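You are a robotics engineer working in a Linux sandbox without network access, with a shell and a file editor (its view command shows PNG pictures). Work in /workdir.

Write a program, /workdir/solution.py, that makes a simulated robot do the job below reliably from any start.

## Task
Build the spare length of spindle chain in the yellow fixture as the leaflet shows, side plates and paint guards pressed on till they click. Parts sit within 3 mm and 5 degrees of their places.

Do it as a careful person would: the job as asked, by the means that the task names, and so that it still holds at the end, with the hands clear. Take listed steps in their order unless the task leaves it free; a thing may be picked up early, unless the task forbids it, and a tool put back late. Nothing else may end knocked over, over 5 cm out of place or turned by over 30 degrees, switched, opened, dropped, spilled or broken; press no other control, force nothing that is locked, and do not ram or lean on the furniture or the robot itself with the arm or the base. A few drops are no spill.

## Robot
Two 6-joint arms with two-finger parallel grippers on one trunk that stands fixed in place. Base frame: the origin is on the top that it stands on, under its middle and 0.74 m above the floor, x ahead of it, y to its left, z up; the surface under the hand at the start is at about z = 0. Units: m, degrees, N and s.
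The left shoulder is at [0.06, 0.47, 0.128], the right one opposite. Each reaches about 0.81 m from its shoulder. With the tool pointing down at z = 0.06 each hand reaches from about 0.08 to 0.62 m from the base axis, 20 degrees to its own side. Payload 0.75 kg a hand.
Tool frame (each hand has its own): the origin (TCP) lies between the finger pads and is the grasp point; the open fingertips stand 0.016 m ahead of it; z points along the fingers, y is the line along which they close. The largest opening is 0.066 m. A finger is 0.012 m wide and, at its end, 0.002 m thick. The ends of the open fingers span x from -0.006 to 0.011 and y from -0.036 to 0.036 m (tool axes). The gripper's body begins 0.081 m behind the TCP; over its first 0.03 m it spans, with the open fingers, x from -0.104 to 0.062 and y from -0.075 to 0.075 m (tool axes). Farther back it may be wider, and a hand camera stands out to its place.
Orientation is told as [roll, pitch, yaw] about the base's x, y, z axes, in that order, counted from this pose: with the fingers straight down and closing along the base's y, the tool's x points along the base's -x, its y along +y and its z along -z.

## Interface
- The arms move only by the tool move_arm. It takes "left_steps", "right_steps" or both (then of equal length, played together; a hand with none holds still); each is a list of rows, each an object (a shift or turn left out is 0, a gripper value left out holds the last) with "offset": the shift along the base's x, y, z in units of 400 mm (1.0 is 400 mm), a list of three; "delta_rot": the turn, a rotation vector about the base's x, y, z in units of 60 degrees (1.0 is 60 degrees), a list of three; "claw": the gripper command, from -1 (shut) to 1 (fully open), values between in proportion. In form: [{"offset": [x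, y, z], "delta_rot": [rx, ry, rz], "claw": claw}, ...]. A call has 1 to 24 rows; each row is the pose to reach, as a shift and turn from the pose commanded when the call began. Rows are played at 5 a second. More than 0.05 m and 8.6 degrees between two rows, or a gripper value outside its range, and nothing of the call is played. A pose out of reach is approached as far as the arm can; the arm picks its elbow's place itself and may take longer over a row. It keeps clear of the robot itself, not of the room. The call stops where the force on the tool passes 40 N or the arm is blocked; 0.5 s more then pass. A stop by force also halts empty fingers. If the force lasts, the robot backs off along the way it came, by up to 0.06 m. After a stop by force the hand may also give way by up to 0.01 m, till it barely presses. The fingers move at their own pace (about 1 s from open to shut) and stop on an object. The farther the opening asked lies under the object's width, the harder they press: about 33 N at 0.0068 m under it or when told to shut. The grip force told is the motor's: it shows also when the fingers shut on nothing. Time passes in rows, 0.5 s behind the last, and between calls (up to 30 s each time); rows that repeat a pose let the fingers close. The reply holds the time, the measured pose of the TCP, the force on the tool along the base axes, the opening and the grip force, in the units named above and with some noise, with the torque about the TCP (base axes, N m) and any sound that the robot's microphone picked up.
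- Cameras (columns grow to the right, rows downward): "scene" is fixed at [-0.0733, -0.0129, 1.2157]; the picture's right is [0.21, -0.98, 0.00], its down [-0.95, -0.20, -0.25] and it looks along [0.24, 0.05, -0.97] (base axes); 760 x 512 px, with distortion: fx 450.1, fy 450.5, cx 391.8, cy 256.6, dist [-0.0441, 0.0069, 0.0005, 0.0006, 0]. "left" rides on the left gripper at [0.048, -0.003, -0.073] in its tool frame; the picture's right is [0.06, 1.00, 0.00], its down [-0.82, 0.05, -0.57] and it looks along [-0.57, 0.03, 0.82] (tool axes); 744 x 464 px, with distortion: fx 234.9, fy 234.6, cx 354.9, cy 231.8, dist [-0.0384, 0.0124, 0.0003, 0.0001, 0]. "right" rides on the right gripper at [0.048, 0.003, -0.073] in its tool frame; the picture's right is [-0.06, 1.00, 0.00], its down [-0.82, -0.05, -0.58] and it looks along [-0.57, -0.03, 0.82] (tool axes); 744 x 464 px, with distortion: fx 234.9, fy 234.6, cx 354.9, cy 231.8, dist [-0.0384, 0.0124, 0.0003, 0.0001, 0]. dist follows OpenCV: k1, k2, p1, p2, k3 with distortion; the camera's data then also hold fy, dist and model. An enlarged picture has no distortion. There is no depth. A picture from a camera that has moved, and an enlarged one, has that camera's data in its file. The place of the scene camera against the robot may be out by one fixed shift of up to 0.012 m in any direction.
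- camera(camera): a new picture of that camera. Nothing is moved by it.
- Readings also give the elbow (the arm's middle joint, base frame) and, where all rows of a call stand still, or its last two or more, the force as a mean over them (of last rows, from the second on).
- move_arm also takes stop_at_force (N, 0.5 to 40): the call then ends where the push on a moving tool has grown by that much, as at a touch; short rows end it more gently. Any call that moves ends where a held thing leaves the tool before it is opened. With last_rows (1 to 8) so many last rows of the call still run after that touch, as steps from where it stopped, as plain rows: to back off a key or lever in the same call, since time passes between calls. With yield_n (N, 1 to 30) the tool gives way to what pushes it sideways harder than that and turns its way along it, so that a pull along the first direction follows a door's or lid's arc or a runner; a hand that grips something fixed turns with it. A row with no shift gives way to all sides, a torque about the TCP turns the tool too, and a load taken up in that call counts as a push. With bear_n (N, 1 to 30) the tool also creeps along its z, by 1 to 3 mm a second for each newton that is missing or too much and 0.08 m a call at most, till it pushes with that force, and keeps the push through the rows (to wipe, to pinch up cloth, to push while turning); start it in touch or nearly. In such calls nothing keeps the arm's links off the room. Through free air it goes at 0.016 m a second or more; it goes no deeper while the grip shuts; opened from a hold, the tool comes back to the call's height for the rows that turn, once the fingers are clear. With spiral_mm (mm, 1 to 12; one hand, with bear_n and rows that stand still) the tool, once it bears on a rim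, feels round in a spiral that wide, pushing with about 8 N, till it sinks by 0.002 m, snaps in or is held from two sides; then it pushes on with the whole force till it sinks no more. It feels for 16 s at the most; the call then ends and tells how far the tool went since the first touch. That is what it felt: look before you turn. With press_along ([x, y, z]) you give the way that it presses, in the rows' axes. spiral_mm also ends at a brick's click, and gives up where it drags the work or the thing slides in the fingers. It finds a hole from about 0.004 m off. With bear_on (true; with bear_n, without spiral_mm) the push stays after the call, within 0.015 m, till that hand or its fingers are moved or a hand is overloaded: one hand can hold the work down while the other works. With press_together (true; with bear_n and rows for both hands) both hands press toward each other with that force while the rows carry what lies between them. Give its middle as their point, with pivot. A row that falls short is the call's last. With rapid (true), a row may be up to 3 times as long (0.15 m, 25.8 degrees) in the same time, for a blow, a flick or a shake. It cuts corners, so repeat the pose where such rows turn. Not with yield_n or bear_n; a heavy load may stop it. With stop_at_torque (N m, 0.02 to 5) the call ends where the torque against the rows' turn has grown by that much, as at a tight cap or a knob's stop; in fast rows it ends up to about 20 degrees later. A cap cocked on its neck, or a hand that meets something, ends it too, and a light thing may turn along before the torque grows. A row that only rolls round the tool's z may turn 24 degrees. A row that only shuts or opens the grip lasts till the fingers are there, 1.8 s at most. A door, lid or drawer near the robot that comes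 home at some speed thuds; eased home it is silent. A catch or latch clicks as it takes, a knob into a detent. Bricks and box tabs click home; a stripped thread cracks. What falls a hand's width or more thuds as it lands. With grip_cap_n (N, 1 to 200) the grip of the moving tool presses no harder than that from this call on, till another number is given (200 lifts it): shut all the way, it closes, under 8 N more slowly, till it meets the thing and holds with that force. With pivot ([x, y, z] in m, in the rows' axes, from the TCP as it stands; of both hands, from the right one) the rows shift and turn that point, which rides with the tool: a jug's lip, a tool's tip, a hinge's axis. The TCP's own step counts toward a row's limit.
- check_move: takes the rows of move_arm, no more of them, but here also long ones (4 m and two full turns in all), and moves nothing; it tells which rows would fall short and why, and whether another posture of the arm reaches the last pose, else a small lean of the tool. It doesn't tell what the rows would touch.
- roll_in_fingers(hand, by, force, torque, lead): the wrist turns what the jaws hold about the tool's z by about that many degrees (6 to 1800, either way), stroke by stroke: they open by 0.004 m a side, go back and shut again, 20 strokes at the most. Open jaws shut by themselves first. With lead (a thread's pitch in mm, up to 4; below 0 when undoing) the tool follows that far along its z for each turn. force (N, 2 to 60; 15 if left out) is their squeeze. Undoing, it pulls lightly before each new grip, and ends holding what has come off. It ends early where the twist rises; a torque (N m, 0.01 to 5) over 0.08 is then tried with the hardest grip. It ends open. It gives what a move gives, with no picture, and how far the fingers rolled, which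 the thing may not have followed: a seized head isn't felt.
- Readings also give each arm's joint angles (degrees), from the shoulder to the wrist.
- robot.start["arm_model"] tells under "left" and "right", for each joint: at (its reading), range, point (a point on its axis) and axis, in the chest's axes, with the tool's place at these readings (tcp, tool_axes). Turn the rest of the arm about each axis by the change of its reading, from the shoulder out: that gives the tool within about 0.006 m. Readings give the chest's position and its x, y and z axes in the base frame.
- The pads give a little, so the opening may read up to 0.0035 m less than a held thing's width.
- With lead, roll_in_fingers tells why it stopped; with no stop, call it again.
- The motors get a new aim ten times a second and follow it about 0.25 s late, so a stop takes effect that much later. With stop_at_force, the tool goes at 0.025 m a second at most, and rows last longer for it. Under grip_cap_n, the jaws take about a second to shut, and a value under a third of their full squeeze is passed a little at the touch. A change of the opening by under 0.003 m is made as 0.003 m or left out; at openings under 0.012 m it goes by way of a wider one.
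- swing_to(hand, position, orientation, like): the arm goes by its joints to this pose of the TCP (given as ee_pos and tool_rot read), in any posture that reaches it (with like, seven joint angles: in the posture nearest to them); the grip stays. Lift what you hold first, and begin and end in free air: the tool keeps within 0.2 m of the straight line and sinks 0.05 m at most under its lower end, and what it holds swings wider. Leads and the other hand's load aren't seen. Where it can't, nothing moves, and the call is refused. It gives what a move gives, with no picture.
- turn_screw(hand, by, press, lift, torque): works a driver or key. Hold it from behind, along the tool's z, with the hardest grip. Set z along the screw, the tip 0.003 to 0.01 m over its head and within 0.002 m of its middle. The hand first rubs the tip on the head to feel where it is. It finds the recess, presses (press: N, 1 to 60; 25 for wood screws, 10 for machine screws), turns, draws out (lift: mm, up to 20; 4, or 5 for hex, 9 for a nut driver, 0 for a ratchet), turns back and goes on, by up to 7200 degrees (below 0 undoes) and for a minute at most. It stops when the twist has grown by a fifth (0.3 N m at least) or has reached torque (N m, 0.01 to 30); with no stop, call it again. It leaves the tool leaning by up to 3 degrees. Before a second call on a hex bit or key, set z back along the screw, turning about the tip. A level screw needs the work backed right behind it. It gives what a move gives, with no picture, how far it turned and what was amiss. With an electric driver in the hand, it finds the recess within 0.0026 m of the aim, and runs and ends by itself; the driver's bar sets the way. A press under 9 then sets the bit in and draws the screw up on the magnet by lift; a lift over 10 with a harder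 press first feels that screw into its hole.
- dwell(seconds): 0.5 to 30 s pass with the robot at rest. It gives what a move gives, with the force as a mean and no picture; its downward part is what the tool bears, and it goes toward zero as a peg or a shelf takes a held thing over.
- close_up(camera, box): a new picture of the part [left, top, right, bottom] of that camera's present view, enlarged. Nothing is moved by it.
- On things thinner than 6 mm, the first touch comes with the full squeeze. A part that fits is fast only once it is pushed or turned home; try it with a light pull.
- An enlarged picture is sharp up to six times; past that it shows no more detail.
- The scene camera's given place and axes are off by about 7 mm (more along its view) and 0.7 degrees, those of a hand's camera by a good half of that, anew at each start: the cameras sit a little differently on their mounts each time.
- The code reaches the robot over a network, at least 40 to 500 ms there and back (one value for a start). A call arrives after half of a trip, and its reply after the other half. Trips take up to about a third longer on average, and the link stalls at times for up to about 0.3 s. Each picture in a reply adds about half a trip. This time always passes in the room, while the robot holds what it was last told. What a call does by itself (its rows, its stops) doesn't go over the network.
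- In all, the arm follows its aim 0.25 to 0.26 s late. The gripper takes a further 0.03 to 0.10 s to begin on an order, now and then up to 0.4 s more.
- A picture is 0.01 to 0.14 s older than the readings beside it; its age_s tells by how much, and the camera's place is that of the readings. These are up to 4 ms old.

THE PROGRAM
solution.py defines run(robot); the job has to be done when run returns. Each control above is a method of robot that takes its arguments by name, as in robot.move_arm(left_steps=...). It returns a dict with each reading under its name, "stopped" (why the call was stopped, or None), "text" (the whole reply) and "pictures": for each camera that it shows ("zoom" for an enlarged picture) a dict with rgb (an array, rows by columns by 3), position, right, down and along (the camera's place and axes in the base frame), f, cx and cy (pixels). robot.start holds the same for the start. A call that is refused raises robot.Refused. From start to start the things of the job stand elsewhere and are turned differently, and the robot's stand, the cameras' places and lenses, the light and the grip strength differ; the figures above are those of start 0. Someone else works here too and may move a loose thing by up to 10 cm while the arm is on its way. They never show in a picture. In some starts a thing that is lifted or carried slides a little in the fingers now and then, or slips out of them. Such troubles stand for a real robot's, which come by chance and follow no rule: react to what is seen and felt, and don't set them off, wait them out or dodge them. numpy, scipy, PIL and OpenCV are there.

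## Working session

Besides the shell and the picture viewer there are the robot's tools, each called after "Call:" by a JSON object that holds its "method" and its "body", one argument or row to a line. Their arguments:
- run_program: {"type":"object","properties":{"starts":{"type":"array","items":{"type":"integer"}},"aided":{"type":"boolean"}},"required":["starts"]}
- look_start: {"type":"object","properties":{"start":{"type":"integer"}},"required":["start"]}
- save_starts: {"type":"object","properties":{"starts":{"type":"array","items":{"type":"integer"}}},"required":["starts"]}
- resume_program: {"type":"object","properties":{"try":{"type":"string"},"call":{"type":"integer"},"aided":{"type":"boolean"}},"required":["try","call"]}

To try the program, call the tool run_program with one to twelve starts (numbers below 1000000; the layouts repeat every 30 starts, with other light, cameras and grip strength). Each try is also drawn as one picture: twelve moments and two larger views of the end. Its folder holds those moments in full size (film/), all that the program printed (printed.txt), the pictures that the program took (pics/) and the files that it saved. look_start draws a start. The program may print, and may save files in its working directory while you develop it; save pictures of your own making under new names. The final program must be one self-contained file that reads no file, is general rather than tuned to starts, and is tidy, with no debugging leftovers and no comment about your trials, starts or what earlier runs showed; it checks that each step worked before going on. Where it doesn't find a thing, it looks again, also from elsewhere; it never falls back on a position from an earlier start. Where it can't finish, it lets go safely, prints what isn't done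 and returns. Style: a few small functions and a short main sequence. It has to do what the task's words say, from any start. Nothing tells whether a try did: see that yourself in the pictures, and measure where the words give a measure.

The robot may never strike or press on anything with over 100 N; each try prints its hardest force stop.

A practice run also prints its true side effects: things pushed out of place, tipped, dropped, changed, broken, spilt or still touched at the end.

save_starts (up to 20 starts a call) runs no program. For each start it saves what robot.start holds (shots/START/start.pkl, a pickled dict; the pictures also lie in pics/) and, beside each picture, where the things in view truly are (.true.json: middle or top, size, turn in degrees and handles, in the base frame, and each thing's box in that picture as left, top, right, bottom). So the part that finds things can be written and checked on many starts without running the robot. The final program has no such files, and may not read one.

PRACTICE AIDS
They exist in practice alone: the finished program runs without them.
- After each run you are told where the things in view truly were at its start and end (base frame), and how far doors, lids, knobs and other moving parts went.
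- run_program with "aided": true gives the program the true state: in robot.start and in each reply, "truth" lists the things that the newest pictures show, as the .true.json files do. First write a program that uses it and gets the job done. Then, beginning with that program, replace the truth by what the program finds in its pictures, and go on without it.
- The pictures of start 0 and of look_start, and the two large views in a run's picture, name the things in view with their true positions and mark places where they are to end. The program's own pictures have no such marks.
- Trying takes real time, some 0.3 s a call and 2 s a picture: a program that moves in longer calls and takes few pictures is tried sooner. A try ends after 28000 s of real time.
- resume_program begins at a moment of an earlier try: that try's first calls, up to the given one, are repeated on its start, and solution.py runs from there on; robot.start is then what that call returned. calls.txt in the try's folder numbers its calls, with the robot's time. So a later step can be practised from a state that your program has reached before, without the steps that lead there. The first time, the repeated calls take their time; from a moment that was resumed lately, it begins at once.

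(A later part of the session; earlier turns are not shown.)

```bash
cd /workdir && cat src/d_hand.py src/e_plan.py && cat dev/t59.py && sed -n 1,80p dev/mock.py
```

```text
from c_see import *
# ---------------------------------------------------------------- moving an arm

OPEN = 0.066
# Expected errors of an arm: joint zeros, give per newton metre, the camera's place and turn on its mount.
ARM_SPREAD = np.r_[np.array([1.5, 1.5, 1.5, 4, 4, 4]) * DEG, np.array([1e-3, .15, .2, 1, 1, 1e-3]) * DEG, [0.1 * MM] * 3, [0.4 * DEG] * 3]


class Hand:
    """One arm. Poses and joint angles are true ones unless they are called read or aimed."""

    def __init__(self, robot, side):
        self.robot, self.side = robot, side
        self.shoulder = np.array([0.06, 0.47 if side == 'left' else -0.47, 0.128])
        self.errors, self.shift, self.lag = np.zeros(18), np.zeros(3), np.zeros(6)
        self.held, self.in_hand, self.aim, self.clicked = None, None, None, False
        self.note(robot.start)
        self.told_mount = inv(chain(self.shoulder, self.read)[-1]) @ camera_pose(robot.start['pictures'][side])
        self.wide = View(robot.start['pictures'][side], self)

    def note(self, reply):
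        turn = Rotation.from_euler('xyz', reply[self.side + '_tool_rot'], degrees=True).as_rotvec()
        self.read = joints_for(self.shoulder, pose(reply[self.side + '_ee_pos'], turn) @ DOWN)
        self.gap, self.reply = reply[self.side + '_finger_gap'], reply
        self.clicked |= any(sound in str(reply.get('heard')) for sound in ('snap', 'click'))

    def true(self, read, errors=None):
        errors = self.errors if errors is None else errors
        return read + errors[..., :6] + errors[..., 6:12] * loads(read)

    def mount(self, errors=None):
        """The camera in the tool's frame; its errors turn it about the fingertips, which it is set by."""
        errors = self.errors if errors is None else errors
        tips = pose(16 * MM * Z)
        return tips @ pose(self.shift + errors[..., 12:15], errors[..., 15:]) @ inv(tips) @ self.told_mount

    def camera(self, read, errors=None):
        return chain(self.shoulder, self.true(read, errors))[-1] @ self.mount(errors)

    def tool(self):
        return chain(self.shoulder, self.true(self.read))[-1]

    def joints(self):
        return self.true(self.read)

    def play(self, path, gap=None, **options):
        """Follows rows of joint angles, aiming past sag and friction."""
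        reads, ways = path + path - self.true(path), [np.zeros(6)]
        reads += path - self.true(reads)
        for step in np.diff(reads, axis=0, prepend=[self.read]):
            ways.append((ways[-1] + step / (0.05 * DEG)).clip(-1, 1))
        self.follow(reads - SAG * loads(reads) + (FRICTION + GEARING * abs(loads(reads))) * ways[1:] - self.lag, gap, **options)

    def follow(self, aims, gap=None, **options):
        """Sends rows of aimed joint angles. A stop is trouble unless one was asked for."""
        while len(aims):
            if self.aim is None:
                self.sync()
            batch, aims = np.split(spaced(self.shoulder, np.r_[[self.aim], aims]), [24])
            base = chain(self.shoulder, self.aim)[-1]
            self.send([{'offset': list((T[:3, 3] - base[:3, 3]) / 0.4), 'delta_rot': list(twist(T @ inv(base))[3:] / (60 * DEG)), **claw(gap)}
                       for T in chain(self.shoulder, batch)[-1]], batch[-1], **options)
            if self.reply['stopped']:
                if options:
                    return
                raise Trouble(f"the {self.side} arm stopped: {self.reply['stopped']}")

    def send(self, rows, aim, **options):
        """Plays rows that end at the aim; if they stop or fall short, it is no longer known."""
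        self.note(self.robot.move_arm(**{self.side + '_steps': rows}, **options))
        self.aim = None if self.reply['stopped'] or 'out of reach' in self.reply['text'] else aim

    def feel_in(self):
        """Bears down lightly and feels round for the way in."""
        self.send([{}] * 3, None, bear_n=5, press_along=[0, 0, -1], spiral_mm=2.5)

    def force(self):  #DEV
        return np.array(self.reply[self.side + '_ft_force'])  #DEV

    def sync(self):
        """Makes sure of the pose that rows count from, by naming it outright."""
        aim = self.read - SAG * loads(self.read)
        T = chain(self.shoulder, aim)[-1]
        turn = Rotation.from_matrix((T @ inv(DOWN))[:3, :3]).as_euler('xyz', degrees=True)
        self.note(self.robot.swing_to(hand=self.side, position=list(T[:3, 3]), orientation=list(turn)))
        self.aim = aim

    def line(self, goal, pace=0.02, **options):
        """Moves the tool straight to the goal, by about pace a row at most."""
        start = self.tool()
        step = twist(inv(start) @ goal)
        share = eased(max(norm(step[:3]) / pace, norm(step[3:]) / (5 * DEG)))[:, None]
        self.play(joints_for(self.shoulder, start @ pose(share * step[:3], share * step[3:])), **options)

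    def lift(self, height, pace=0.012, **options):
        self.line(raised(self.tool(), height), pace, **options)

    def part(self):
        """The pose of what the fingers hold."""
        return self.tool() @ self.in_hand

    def miss(self, goal, point):
        """How far a point of the tool's frame is from where the goal puts it."""
        return apply(self.tool(), point) - apply(goal, point)

    def settle(self, goal, point=np.zeros(3), within=1 * MM):
        """Comes down on the goal, the same way each time, till a point of the tool's frame is near enough."""
        q = joints_for(self.shoulder, goal)
        back = joints_for(self.shoulder, raised(goal, 8 * MM)) - q
        back = np.copysign(np.maximum(abs(back), 0.35 * DEG), back)
        for k in range(10):
            self.play(q + np.outer([1, 1, 1, 0.6, 0.3, 0.1, 0, 0, 0], back))
            note('  settle', miss=self.miss(goal, point) * 1000, q=(self.joints() - q) / DEG * 10)  #DEV
            if norm(self.miss(goal, point) * (1, 1, 0.3)) < within * (1 + k / 16):
                break
            self.lag = (self.lag + max(0.3, 0.8 - 0.2 * k) * (self.joints() - q)).clip(-2 * DEG, 2 * DEG)

    def set_gap(self, gap):
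        """Opens or shuts the fingers while the arm stands."""
        self.send([claw(gap)], self.aim)

    def look(self, points=None):
        """A picture, enlarged about the points if some are given."""
        if points is None:
            return View(self.robot.camera(camera=self.side)['pictures'][self.side], self)
        pixels = self.wide.project(apply(inv(self.camera(self.read)), points))
        low, high = pixels.min(0).clip(0, self.wide.size), pixels.max(0).clip(0, self.wide.size)
        half = self.wide.size * np.clip(((high - low) / self.wide.size).max(), 0.2, 0.8) / 2
        middle = np.clip((low + high) / 2, half, self.wide.size - half)
        return View(self.robot.close_up(camera=self.side, box=[*(middle - half), *(middle + half)])['pictures']['zoom'], self, True)


def claw(gap):
    return {} if gap is None else {'claw': float(np.clip(2 * gap / OPEN - 1, -1, 1))}


def eased(rows):
    """Shares of a way for a move of so many full rows, with a soft start and a softer end."""
    for n in range(1, 200):
        speeds = np.minimum(1, np.minimum((np.arange(n) + 1) / 2, ((n - np.arange(n)) / 3.5) ** 1.5))
        if speeds.sum() >= rows:
            break
    return np.cumsum(speeds) / speeds.sum()


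def strides(shoulder, path):
    """The steps along a path of joint angles, in units of the longest row."""
    T = chain(shoulder, path)[-1]
    steps = twist(inv(T[:-1]) @ T[1:])
    return np.maximum(norm(steps[:, :3], axis=1) / 0.048, norm(steps[:, 3:], axis=1) / (8.3 * DEG))


def spaced(shoulder, path):
    """The path after its first row, with rows put in where a step is too long."""
    while (steps := strides(shoulder, path)).max() >= 1:
        path = np.concatenate([path[:1]] + [np.linspace(a, b, int(n) + 2)[1:] for a, b, n in zip(path, path[1:], steps)])
    return path[1:]
from d_hand import *
# ---------------------------------------------------------------- keeping clear

LOWEST = np.array([-170, -60, -58, -110, 12, -172]) * DEG
HIGHEST = np.array([170, 68, 75, 110, 120, 172]) * DEG
RANDOM = np.random.default_rng(0)


def patch(a, b, c, d, across, along):
    """Balls (x, y, z, radius) that fill the patch between the rows a-b and c-d, given in mm."""
    return np.linspace(np.linspace(a, b, across), np.linspace(c, d, across), along).reshape(-1, 4) * MM


def row(a, b, count):
    return np.linspace(a, b, count) * MM


FINGER_BALLS = np.r_[patch((-2, .8, 14.7, 1.3), (6, .8, 14.7, 1.3), (-8, 8, -15, 6), (7, 9.5, -15, 7), 3, 7),
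                     patch((-11, 10, -27, 8), (11, 11, -27, 9), (-17, 13, -60, 12), (19, 13, -52, 13), 3, 3)]
BODY_BALLS = np.r_[patch((-10, -60, -94, 25), (10, -60, -94, 25), (-10, 60, -94, 25), (10, 60, -94, 25), 2, 6),
                   row((52, 0, -79, 18), (30, 0, -95, 16), 2), row((-88, 0, -113, 35), (0, 0, -130, 33), 3)]
WRIST_BALLS = row((0, 0, -165, 32), (0, 0, -200, 34), 2)
FOREARM_BALLS = row((0, 0, 0, 42), (240, 0, 0, 32), 6)
UPPER_BALLS = row((0, 0, 150, 32), (0, 0, 300, 38), 4)

TOP = [(np.eye(4), np.array([(300, 0, -101, 900, 1200, 100, 1)]) * MM)]
# The wall to the left, the feet of the arms and the camera's pole.
ROOM = [(np.eye(4), np.array([(300, 671, 400, 900, 100, 500, 1), (0, 0, 20, 0, 0, 45, 52)]
                             + [(60, y, 0, 0, 0, 80, 75) for y in (-470, 470)]
                             + [(60, y, -60, 0, 0, 0, 125) for y in (-470, 470)]) * MM),
        (pose(0.08 * Z, -17 * DEG * Y), np.array([(0, 0, 250, 0, 0, 250, 38)]) * MM)]
# What may stand on the table before it has been looked at.
UNSEEN = [(np.eye(4), np.array([(300, 0, 0, 400, 900, 100, 1), (550, 0, 0, 200, 900, 175, 1)]) * MM),
          (pose(0.45 * X), LEAFLET.boxes * (1, 1, 1, 1, 5, 1, 1))]


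class Obstacles:
    """Rounded boxes, from pairs of a pose and the boxes in it."""

    def __init__(self, groups):
        backs = np.concatenate([inv(T @ pose(boxes[:, :3])) for T, boxes in groups])
        sizes = np.concatenate([boxes[:, 3:] for _, boxes in groups]).astype(np.float32)
        self.backs, self.half, self.rounding = backs[:, :3].transpose(1, 2, 0).astype(np.float32), sizes[:, :3].T, sizes[:, 3]

    def distance(self, points):
        points = np.concatenate([points, np.ones_like(points[..., :1])], -1).astype(np.float32)
        squares = sum(np.maximum(abs(points @ self.backs[k]) - self.half[k], 0) ** 2 for k in range(3))
        return (np.sqrt(squares) - self.rounding).min(-1)

    def room(self, balls):
        return (self.distance(balls[..., :3]) - balls[..., 3]).min(-1)


def arm_boxes(hand):
    links = chain(hand.shoulder, hand.joints())
    return [(links[k], np.array(boxes) * MM) for k, boxes in
            ((1, [(0, 0, 150, 0, 0, 150, 45)]), (2, [(150, 0, 0, 150, 0, 0, 45)]), (6, [(-20, 0, -90, 60, 45, 80, 35)]))]


def balls_of(kind, T):
    """Balls that fill a thing's boxes at the pose T."""
    balls = []
    for box in kind.boxes:
        radius = max(box[6], 3 * MM)
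        ticks = [np.linspace(c - h, c + h, int(np.ceil(1.3 * h / radius)) + 1) for c, h in zip(box[:3], box[3:6])]
        balls += [(*apply(T, point), radius) for point in np.stack(np.meshgrid(*ticks), -1).reshape(-1, 3)]
    return np.array(balls)


def clearance(hand, obstacles, q, gap, load=np.zeros((0, 4))):
    """The least distance of arm, hand and load from the obstacles and from one another, for each row of q."""
    links, finger = chain(hand.shoulder, q), FINGER_BALLS + (0, gap / 2, 0, 0)
    groups = [(6, BODY_BALLS), (2, FOREARM_BALLS), (1, UPPER_BALLS), (6, np.r_[WRIST_BALLS, finger, finger * (1, -1, 1, 1), load])]
    places = [(links[k][:, None, :3, :3] @ balls[:, :3, None])[..., 0] + links[k][:, None, :3, 3] for k, balls in groups]
    outer = obstacles.distance(np.concatenate(places, 1)) - np.concatenate([balls[:, 3] for _, balls in groups])
    own = norm(places[0][:, :, None] - places[1][:, None], axis=3) - BODY_BALLS[:, 3, None] - FOREARM_BALLS[:, 3]
    return np.minimum(outer.min(1), own.min((1, 2)) + 0.01)


def hidden(hand, obstacles, tool, point):
    """Whether something stands in the camera's line of sight to the point, or close behind it."""
    eye = apply(tool, hand.mount()[:3, 3])
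    line = point + np.outer(np.r_[-0.7:-0.2:0.04, 0.25:1:0.06], point - eye)
    return bool((obstacles.distance(line) < 2 * MM)[line[:, 2] > 0.07].any())


def strain(q):
    """How awkward postures are, a nearly straight arm most of all; infinite outside the range that is used."""
    room = np.minimum(q - LOWEST, HIGHEST - q)
    return np.where((room > 0).all(-1), np.exp(-room.clip(0) / (12 * DEG)) @ (0.6, 0.6, 3, 0.6, 0.6, 0.6), np.inf)


def find_path(hand, obstacles, goal, gap, load):
    """Rows of joint angles on a smooth, clear curve from where the arm is to the goal."""
    start = hand.joints()

    def curve(bend):
        return lambda t: start + np.outer(t, goal - start) + 3 * np.outer(t * (1 - t) ** 2, bend[0]) + 3 * np.outer(t * t * (1 - t), bend[1])

    ends = clearance(hand, obstacles, np.array([start, goal]), gap, load) - 0.002
    for margin, size in product((0.012, 0.008, 0.004), np.linspace(0, 1, 300)):
        bend = [0.9 * size ** 0.6 * RANDOM.normal((0, -.35, -.25, 0, .4, 0), (.3, .4, .45, .5, .45, .8))
                + sign * (goal - start) / 3 * RANDOM.choice([0, 1]) for sign in (-1, 1)]
        path = curve(bend)
        q = path(np.linspace(0, 1, 20))
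        if size and ((q < np.minimum(LOWEST, start) - 2 * DEG) | (q > np.maximum(HIGHEST, start) + 2 * DEG)).any():
            continue
        for count in (12, int(strides(hand.shoulder, q).sum() * 8) + 12):
            t = np.linspace(0, 1, count)
            gone = np.r_[0, np.cumsum(strides(hand.shoulder, path(t)))] * 0.048
            needed = margin * np.minimum(1, np.minimum(ends[0] / margin + 12 * gone, ends[1] / margin + 12 * (gone[-1] - gone)))
            if (clearance(hand, obstacles, path(t), gap, load) < needed).any():
                break
        else:
            return path(np.interp(eased(gone[-1] / 0.044) * gone[-1], gone, t))
    raise Trouble(f'no clear way for the {hand.side} arm')
"""finder test: t59.py [-p] START:SURVEYCALL ...   |  t59.py list"""
import sys; sys.path.insert(0,'/workdir/dev')
from t55 import *
from sol import *
import u
R=os.environ.get('RUN','022')
def nums(d,w): return sorted(int(f.split(w)[-1][:-4]) for f in glob.glob(f'{d}/{w}[0-9]*.pkl'))
LOG={}
def truth(d,views,cell):
    if d not in LOG: LOG[d]={n:q.get('truth') for n,_,_,q,_ in u.readlog(d)}
    out={}
    for v in views:
        for t in LOG[d].get(v.n) or []: out[(t['name'],tuple(np.round(np.array(t['centre'])/.006)))]=t
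    f=cell.fixture.pose[:3,3]; off=np.array([.258-f[0],min((-.01,.04,.09),key=lambda y:abs(y-f[1]))-f[1],0])
    return [(t['name'],np.array(t['centre'])-off,t) for t in out.values()]
def case(s,n,pics=True):
    d=f'/workdir/runs/{R}_start{s}'; after,views=undump(f'{d}/survey{n}.pkl')
    if pics: u.restore(d,views)
    cell=undump(f'{d}/cell{max(k for k in nums(d,"cell") if k<views[0].n)}.pkl'); cell.hands=after.hands
    for k in after.upset[len(cell.upset):]:
        gone=[t for t in cell.free(k)]; v=[T for kk,T in cell.vacated if kk is k]
        if gone: cell.lose(min(gone,key=lambda t:norm(t.pose-v[-1]) if v else 0))
    return d,cell,after,views,truth(d,views,after)
def judge(cell,tr):
    bad=[]
    for k in set(cell.upset):
        for name,c,t in tr:
            if name==k.name and not any(norm(x.middle()-c)<.008 for x in cell.seated()):
                near=min(cell.free(k),key=lambda x:norm(x.middle()-c),default=None); e=None if near is None else (near.middle()-c)*1000
                if e is None or norm(e[:2])>5 or abs(e[2])>3: bad.append(f"{name[:4]}@{np.round(c*1000)} size{np.round(np.array(t['size'])*1000)} "+('MISSING' if e is None or norm(e)>30 else f'err{np.round(e)} q{near.quality:.2f} up{near.pose[2,2]:.2f}'))
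    return bad
if __name__=='__main__':
    if sys.argv[1]=='list':
        for d in sorted(glob.glob(f'/workdir/runs/{R}_start*')):
            s=d.split('start')[-1]; seen=set()
            for n in nums(d,'survey'):
                _,cell,after,views,tr=case(s,n,False); b=judge(after,tr); key=tuple(x[:20] for x in b)
                if b and key not in seen: print(f'{s}:{n}',*b)
                seen.add(key)
    else:
        ims=[]; show_pics='-p' in sys.argv
        for a in [x for x in sys.argv[1:] if x[0]!='-']:
            s,n=a.split(':'); d,cell,after,views,tr=case(s,int(n)); t0=time.time(); take_stock(cell,views); b=judge(cell,tr)
            print(a,'%d views %.0fs'%(len(views),time.time()-t0),'OK' if not b else b)
            kind=cell.upset[-1]
            if b and '-q' not in sys.argv:
                top=[]
                for k,T,q in sorted([f for f in cell.found if f[0] is kind],key=lambda f:-f[2]):
                    m=apply(T,k.middle)
                    if all(norm(m-x)>.006 for x in top) and len(top)<5 and not any(norm(m-t.middle())<.012 for t in cell.seated()): top.append(m); print('     %.2f'%q,np.round(m*1000),'up%.2f'%T[2,2],'USED'*any(t.pose is T for t in cell.things),'claimed'*bool(claimed(cell,Thing(k,T))))
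            if show_pics:
                cs=[c for name,c,t in tr if name==kind.name and not any(norm(x.middle()-c)<.008 for x in cell.seated())]
                c=max(cs,key=lambda c:min([norm(t.middle()-c) for t in cell.free(kind)]+[1]))
                vs=sorted([v for v in views if v.shows(apply(inv(v.camera()),c[None]))[0]],key=lambda v:norm(v.camera()[:3,3]-c))[:5]
                for v in vs+vs[:5-len(vs)]:
                    p=v.project(apply(inv(v.camera()),c[None]))[0]; im=u.overlay(M,v,[(t.kind.solids,t.pose) for t in cell.free(kind)],3,1.2)
                    ims.append(cv2.getRectSubPix(im,(230,190),tuple(float(x) for x in p*3)))
        if ims: u.grid(ims,5)
"""offline mock: python3 dev/mock.py LAYOUT [slip_prob move_prob seed]; layouts from dev/svN.pkl or shots truth"""
import sys,os; sys.path[:0]=['/workdir','/workdir/dev']
from u import *
import solution as M
from solution import *
COL={DARK:(50,54,70),LIGHT:(225,222,215),YELLOW:(190,160,50),GREY:(160,165,180),CHROME:(105,115,112),None:(30,32,34)}
class Mock:
    class Refused(Exception): pass
    def __init__(s,n,things,border,slip=0,move=0,seed=0):
        s.things=things; s.border=border; s.t=0; s.R=np.random.default_rng(seed); s.slip,s.move=slip,move; s.worst=[]
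        st=pickle.load(open(f'/workdir/shots/{n}/start.pkl','rb')); s.st=st; s.T={}; s.aim={}; s.gap={}; s.held={}; s.mount={}; s.sh={}
        for h in ('left','right'):
            s.T[h]=pose(st[h+'_ee_pos'],Rotation.from_euler('xyz',st[h+'_tool_rot'],degrees=True).as_rotvec())@DOWN; s.aim[h]=s.T[h]; s.gap[h]=.066; s.held[h]=None
            s.mount[h]=inv(s.T[h])@camera_pose(st['pictures'][h]); s.sh[h]=np.array([.06,.47 if h=='left' else -.47,.128])
        s.start={**s.reply(),'pictures':{h:s.picture(h) for h in s.T}}
    def reply(s,**k):
        r={'time':s.t,'heard':None,'stopped':None,'text':'','pictures':{},**k}
        for h,T in s.T.items():
            r[h+'_ee_pos']=list(T[:3,3]); r[h+'_tool_rot']=list(Rotation.from_matrix((T@inv(DOWN))[:3,:3]).as_euler('xyz',degrees=True)); r[h+'_finger_gap']=s.gap[h]; r[h+'_ft_force']=[0,0,0]; r[h+'_gripper_force']=0
        return r
    def picture(s,h,box=None):
        p=s.st['pictures'][h]; f,c=p['f'],np.array([p['cx'],p['cy']]); C=s.T[h]@s.mount[h]
        if box is not None: k=744/(box[2]-box[0]); f,c=f*k,(c-box[:2])*k
        im=np.full((464,744,3),(125,150,143),np.uint8); zb=np.full((464,744),np.inf,np.float32); E=inv(C)
        items=[(x,t.pose,None) for t in s.things for x in t.kind.solids]+[(x,s.T[h],COL[None]) for x in finger_solids(s.gap[h])]+[(s.LINE,pose(s.border*Y),None)]
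        for x,T,col in items:
            P=apply(E@T,x.points)
            if P[:,2].max()<.01: continue
            px=P[:,:2]/np.maximum(P[:,2:],.002)*f+c; lo=np.maximum(px.min(0),0).astype(int); hi=np.minimum(px.max(0)+2,(744,464)).astype(int)
            if (hi<=lo).any(): continue
            m=np.zeros((464,744),np.uint8)
            if P[:,2].min()>.002: cv2.fillConvexPoly(m,cv2.convexHull((px*16).clip(-1e6,1e6).astype(np.int32)),1,shift=4)
            else: m[:]=1
            v,u=np.nonzero(m)
            if not len(u): continue
            B=inv(E@T); d=x.met(apply(B,np.c_[(np.c_[u,v]-c)/f,np.ones(len(u))]),B[:3,3]); ok=d<zb[v,u]
            zb[v[ok],u[ok]]=d[ok]; im[v[ok],u[ok]]=col or (COL[x.tone] if x.tone else (200,200,205))
        return dict(rgb=im,position=C[:3,3],right=C[:3,0],down=C[:3,1],along=C[:3,2],f=f,cx=c[0],cy=c[1])
    LINE=block((-50,700),(-5,5),(0,.2),YELLOW)
    def camera(s,camera): s.t+=.2; return dict(time=s.t,pictures={camera:s.picture(camera)})
    def close_up(s,camera,box): s.t+=.2; return dict(time=s.t,pictures={'zoom':s.picture(camera,np.array(box))})
    def dwell(s,seconds): s.t+=seconds; return s.reply()
    def go(s,h,A):
        s.aim[h]=A; q=joints_for(s.sh[h],A); q=q+SAG*loads(q); old=joints_for(s.sh[h],s.T[h]); F=FRICTION*.9
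        s.T[h]=chain(s.sh[h],np.clip(old,q-F,q+F))[-1]
        if s.held[h]:
            t,G=s.held[h]; t.pose=s.T[h]@G; low=s.floor(t)-t.pose[2,3]
            if low>0: s.T[h]=pose(low*Z)@s.T[h]; t.pose=s.T[h]@G
    def seat(s,t):
        F=[x for x in s.things if x.kind is FIXTURE][0].pose; p=apply(inv(F),t.pose[:3,3])
        for step in LEAFLET_STEPS:
            for u in step[1]:
                if step[0] is t.kind and np.hypot(p[0]-u*MM,p[1])<4*MM and t.pose[2,2]>.95: return F@pose((u*MM,0,step[2]*MM))
    def floor(s,t):
        S=s.seat(t); return S[2,3] if S is not None else t.pose[2,3]-apply(t.pose,t.kind.points)[:,2].min()
    def lay(s,t,near):
        ob=Obstacles(ROOM[1:]+[(ROOM[0][0],ROOM[0][1][1:])]+[(x.pose,x.kind.boxes) for x in s.things if x is not t]); r=.02
        while True:
            r+=.001; rest=t.kind.rests[s.R.integers(len(t.kind.rests)) if near[2]>.03 else 0]; T=pose((*(near[:2]+s.R.uniform(-r,r,2)),0),s.R.uniform(-3,3)*Z)@rest; b=balls_of(t.kind,T)
            if (ob.distance(b[:,:3])-b[:,3]).min()>.004 and T[1,3]>s.border: t.pose=T; return
    def swing_to(s,hand,position,orientation): s.t+=1; s.go(hand,pose(position,Rotation.from_euler('xyz',orientation,degrees=True).as_rotvec())@DOWN); return s.reply()
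    def move_arm(s,left_steps=None,right_steps=None,**o):
        h,rows=('left',left_steps) if left_steps else ('right',right_steps); assert 1<=len(rows)<=24; base=last=s.aim[h]; s.t+=.7+.2*len(rows); snd={}
        for row in rows:
            A=pose(turn=np.array(row.get('delta_rot',[0,0,0]))*60*DEG)@base; A[:3,3]=base[:3,3]+np.array(row.get('offset',[0,0,0]))*.4
            d=twist(inv(last)@A); last=A
            if norm(d[:3])>.05 or norm(d[3:])>8.6*DEG: raise s.Refused('row too long')
            if 'bear_n' in o: A=pose(-.01*Z)@A
            s.go(h,A)
            if s.held[h] and norm(d[:3])>.02 and s.R.random()<s.slip:
                t=s.held[h][0]; s.held[h]=None; s.lay(t,t.pose[:3,3]); s.gap[h]=0; print('MOCK drop',t.kind.name); return s.reply(stopped='the held thing left the tool')
            if 'claw' in row:
                g=.033*(row['claw']+1); assert 0<=g<=.066
                if s.held[h] and g>s.gap[h]:
                    t=s.held[h][0]; s.held[h]=None; S=s.seat(t)
                    if S is not None: t.pose=nearest_turn(t.kind,S,t.pose)
                    else: t.pose=pose((s.floor(t)-t.pose[2,3])*Z)@t.pose
                if not s.held[h]:
                    for t in s.things if g<s.gap[h] else []:
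                        b=balls_of(t.kind,inv(s.T[h])@t.pose) if len(t.kind.holds) else np.zeros((0,4))
```

```bash
cd /workdir && cp -r src dev/src_024 && cat dev/ed.py && cat dev/t55.py | head -40 && cat dev/hooks.py && ls /tmp/blob_*.pkl | wc -l && df -h /tmp /workdir | tail -2
```

```text
def sub(f,a,b):
    f='/workdir/src/'+f; s=open(f).read(); assert s.count(a)==1,(f,a,s.count(a)); open(f,'w').write(s.replace(a,b))
"""offline planning test: t55.py RUN:START[:CALL] ..."""
import sys,os,glob,time,subprocess,importlib.util
import numpy as np
def module():
    src=''
    import re
    for f in sorted(glob.glob('/workdir/src/[a-z]_*.py')): src+=re.sub(r'^from [a-z]_\w+ import \*\n','',open(f).read(),flags=re.M)+'\n\n'
    p='/tmp/sol_%d.py'%os.getpid(); open(p,'w').write(src+open('/workdir/dev/hooks.py').read())
    sp=importlib.util.spec_from_file_location('sol',p); M=importlib.util.module_from_spec(sp); sys.modules['sol']=M; sp.loader.exec_module(M); return M
M=module()
def cell_of(a):
    r,s,*c=a.split(':'); d=f'/workdir/runs/{r}_start{s}'
    n=int(c[0]) if c else sorted(int(f.split('cell')[-1][:-4]) for f in glob.glob(d+'/cell*.pkl'))[-2]
    cell=M.undump(f'{d}/cell{n}.pkl'); cell.doubt=0.0; return cell
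def show(t): return f'{t.kind.name} at {np.round(t.middle()*1000)} z-axis {np.round(t.pose[:3,2],2)} x-axis {np.round(t.pose[:3,0],2)}'
def play(cell,step,verbose=True):
    """follows the plans as if they worked; returns the list of (what,cost)"""
    out=[]
    for k in range(5):
        things=cell.next_parts(step.kind)
        plan=M.best_plan(cell,things,cell.seats(step),step.kind.holds)
        if plan.cost>M.AWKWARD:
            p=min((M.find_detour(cell,cell,t,cell.seats(step),plan.cost-2) for t in things),key=lambda p:p.cost,default=M.Plan())
            if p.hand:
                out.append(f'detour({p.hand.side[0]},h{(step.kind.holds+step.kind.spare).index(p.hold)},{p.cost:.1f},up{p.goal[2,2]:.0f})'); p.thing.pose=p.goal; continue
        out.append(f'SET({plan.cost:.1f})' if plan.hand else 'FAIL'); break
    return out
if __name__=='__main__':
    for a in sys.argv[1:]:
        cell=cell_of(a); step=next(s for s in M.LEAFLET_STEPS if M.left_to_do(cell,s)); t0=time.time()
        print(a,[show(t) for t in cell.next_parts(step.kind)]); print('   ',*play(cell,step),'%.0fs'%(time.time()-t0))
# ---- dev hooks
import pickle, time, sys, os, io, traceback
np.set_printoptions(linewidth=200,suppress=True,precision=2)
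class Log:
    def __init__(s,robot,n=0):
        s._r=robot; s.start=robot.start; s.n=n; s.Refused=robot.Refused; s.t=robot.start['time']
        s._add('start',{},robot.start)
    def _add(s,name,kw,r):
        q={k:v for k,v in r.items() if k!='pictures'}; s.t=r.get('time',s.t)
        q['pictures']={c:{a:b for a,b in p.items() if a!='rgb'} for c,p in r.get('pictures',{}).items()}
        with open('log.pkl','ab') as f: pickle.dump((s.n,name,kw,q,time.time()),f)
    def __getattr__(s,name):
        f=getattr(s._r,name)
        def g(**kw):
            s.n+=1
            r=f(**kw); s._add(name,kw,r); return r
        return g
KINDS={k.name:k for k in list(globals().values()) if isinstance(k,Kind)}
class _P(pickle.Pickler):
    def persistent_id(s,o):
        if isinstance(o,Kind): return ('kind',o.name)
        if isinstance(o,Log): return ('robot',)
        if isinstance(o,type) and o.__module__==__name__: return ('class',o.__name__)
    def reducer_override(s,o):
        if type(o).__module__==__name__ and not isinstance(o,type):
            d={k:v for k,v in o.__dict__.items() if k not in ('likeness','log','colour','reply','found')}
            return object.__new__,(type(o),),d
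        return NotImplemented
def dump(obj,path,mode='wb'):
    with open(path,mode) as f: _P(f).dump(obj)
def undump(path,robot=None,many=False):
    class U(pickle.Unpickler):
        def persistent_load(s,p): return KINDS[p[1]] if p[0]=='kind' else robot if p[0]=='robot' else globals()[p[1]]
    out=[]
    with open(path,'rb') as f:
        while True:
            try: out.append(U(f).load())
            except EOFError: return out if many else out[0]
_look=Hand.look
def look(self,points=None):
    v=_look(self,points); v.n=self.robot.n; v.name='%03d_%s'%(v.n,self.side if points is None else 'zoom'); return v
Hand.look=look
def six(T): return twist(T)/([MM]*3+[DEG]*3)
def fmt(a):
    if isinstance(a,np.ndarray): return '['+' '.join('%.1f'%x for x in a.ravel())+']'
    return '%.2f'%a if isinstance(a,(float,np.floating)) else str(a)
ROBOT=[None]
def note(*a,view=None,items=None,**k):
    r=ROBOT[0]
    if r is None: return
    with open('notes.txt','a') as f: print(r.n,'%.0fs'%r.t,*map(fmt,a),*[f'{x}={fmt(y)}' for x,y in k.items()],file=f)
    if view is not None:
        im=np.clip(view.colour-12,0,255); im=(255*(im/255)**.7).astype(np.uint8); eye=inv(view.camera())
        items=[(getattr(s,'solids',s),T) for s,T in items]
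        for n,(solids,T) in enumerate(items):
            for p in outline(view,solids,eye@T,[(s,eye@t) for s,t in items[:n]],7)[1]:
                cv2.circle(im,tuple(np.round(p*16).astype(int)),14,[(255,0,0),(0,0,255),(255,0,255)][n%3],-1,cv2.LINE_AA,4)
        cv2.imwrite('o%04d.jpg'%view.n,im[...,::-1]); dump((view,[(s if len(s)<12 else None,T) for s,T in items]),'views.pkl','ab')
def start(robot):
    robot=ROBOT[0]=Log(robot); return robot
RESUME={}
def resumed(robot):
    if robot.start['time']<1: return None
    d,robot.n=RESUME[int(os.getcwd().split('start')[-1])]; cell=undump(f'/workdir/runs/{d}/cell{robot.n}.pkl',robot)
    for h in cell.hands: h.note(robot.start)
    cell.doubt=0.0
    return cell
_run=run
def run(robot):
    try: _run(robot)
    except Exception as e:
        open('crash.txt','w').write(traceback.format_exc()); print('CRASH',repr(e)[:100])
56
/dev/vda        252G  8.2G   74G  11% /
/dev/vda        252G  8.2G   74G  11% /
```

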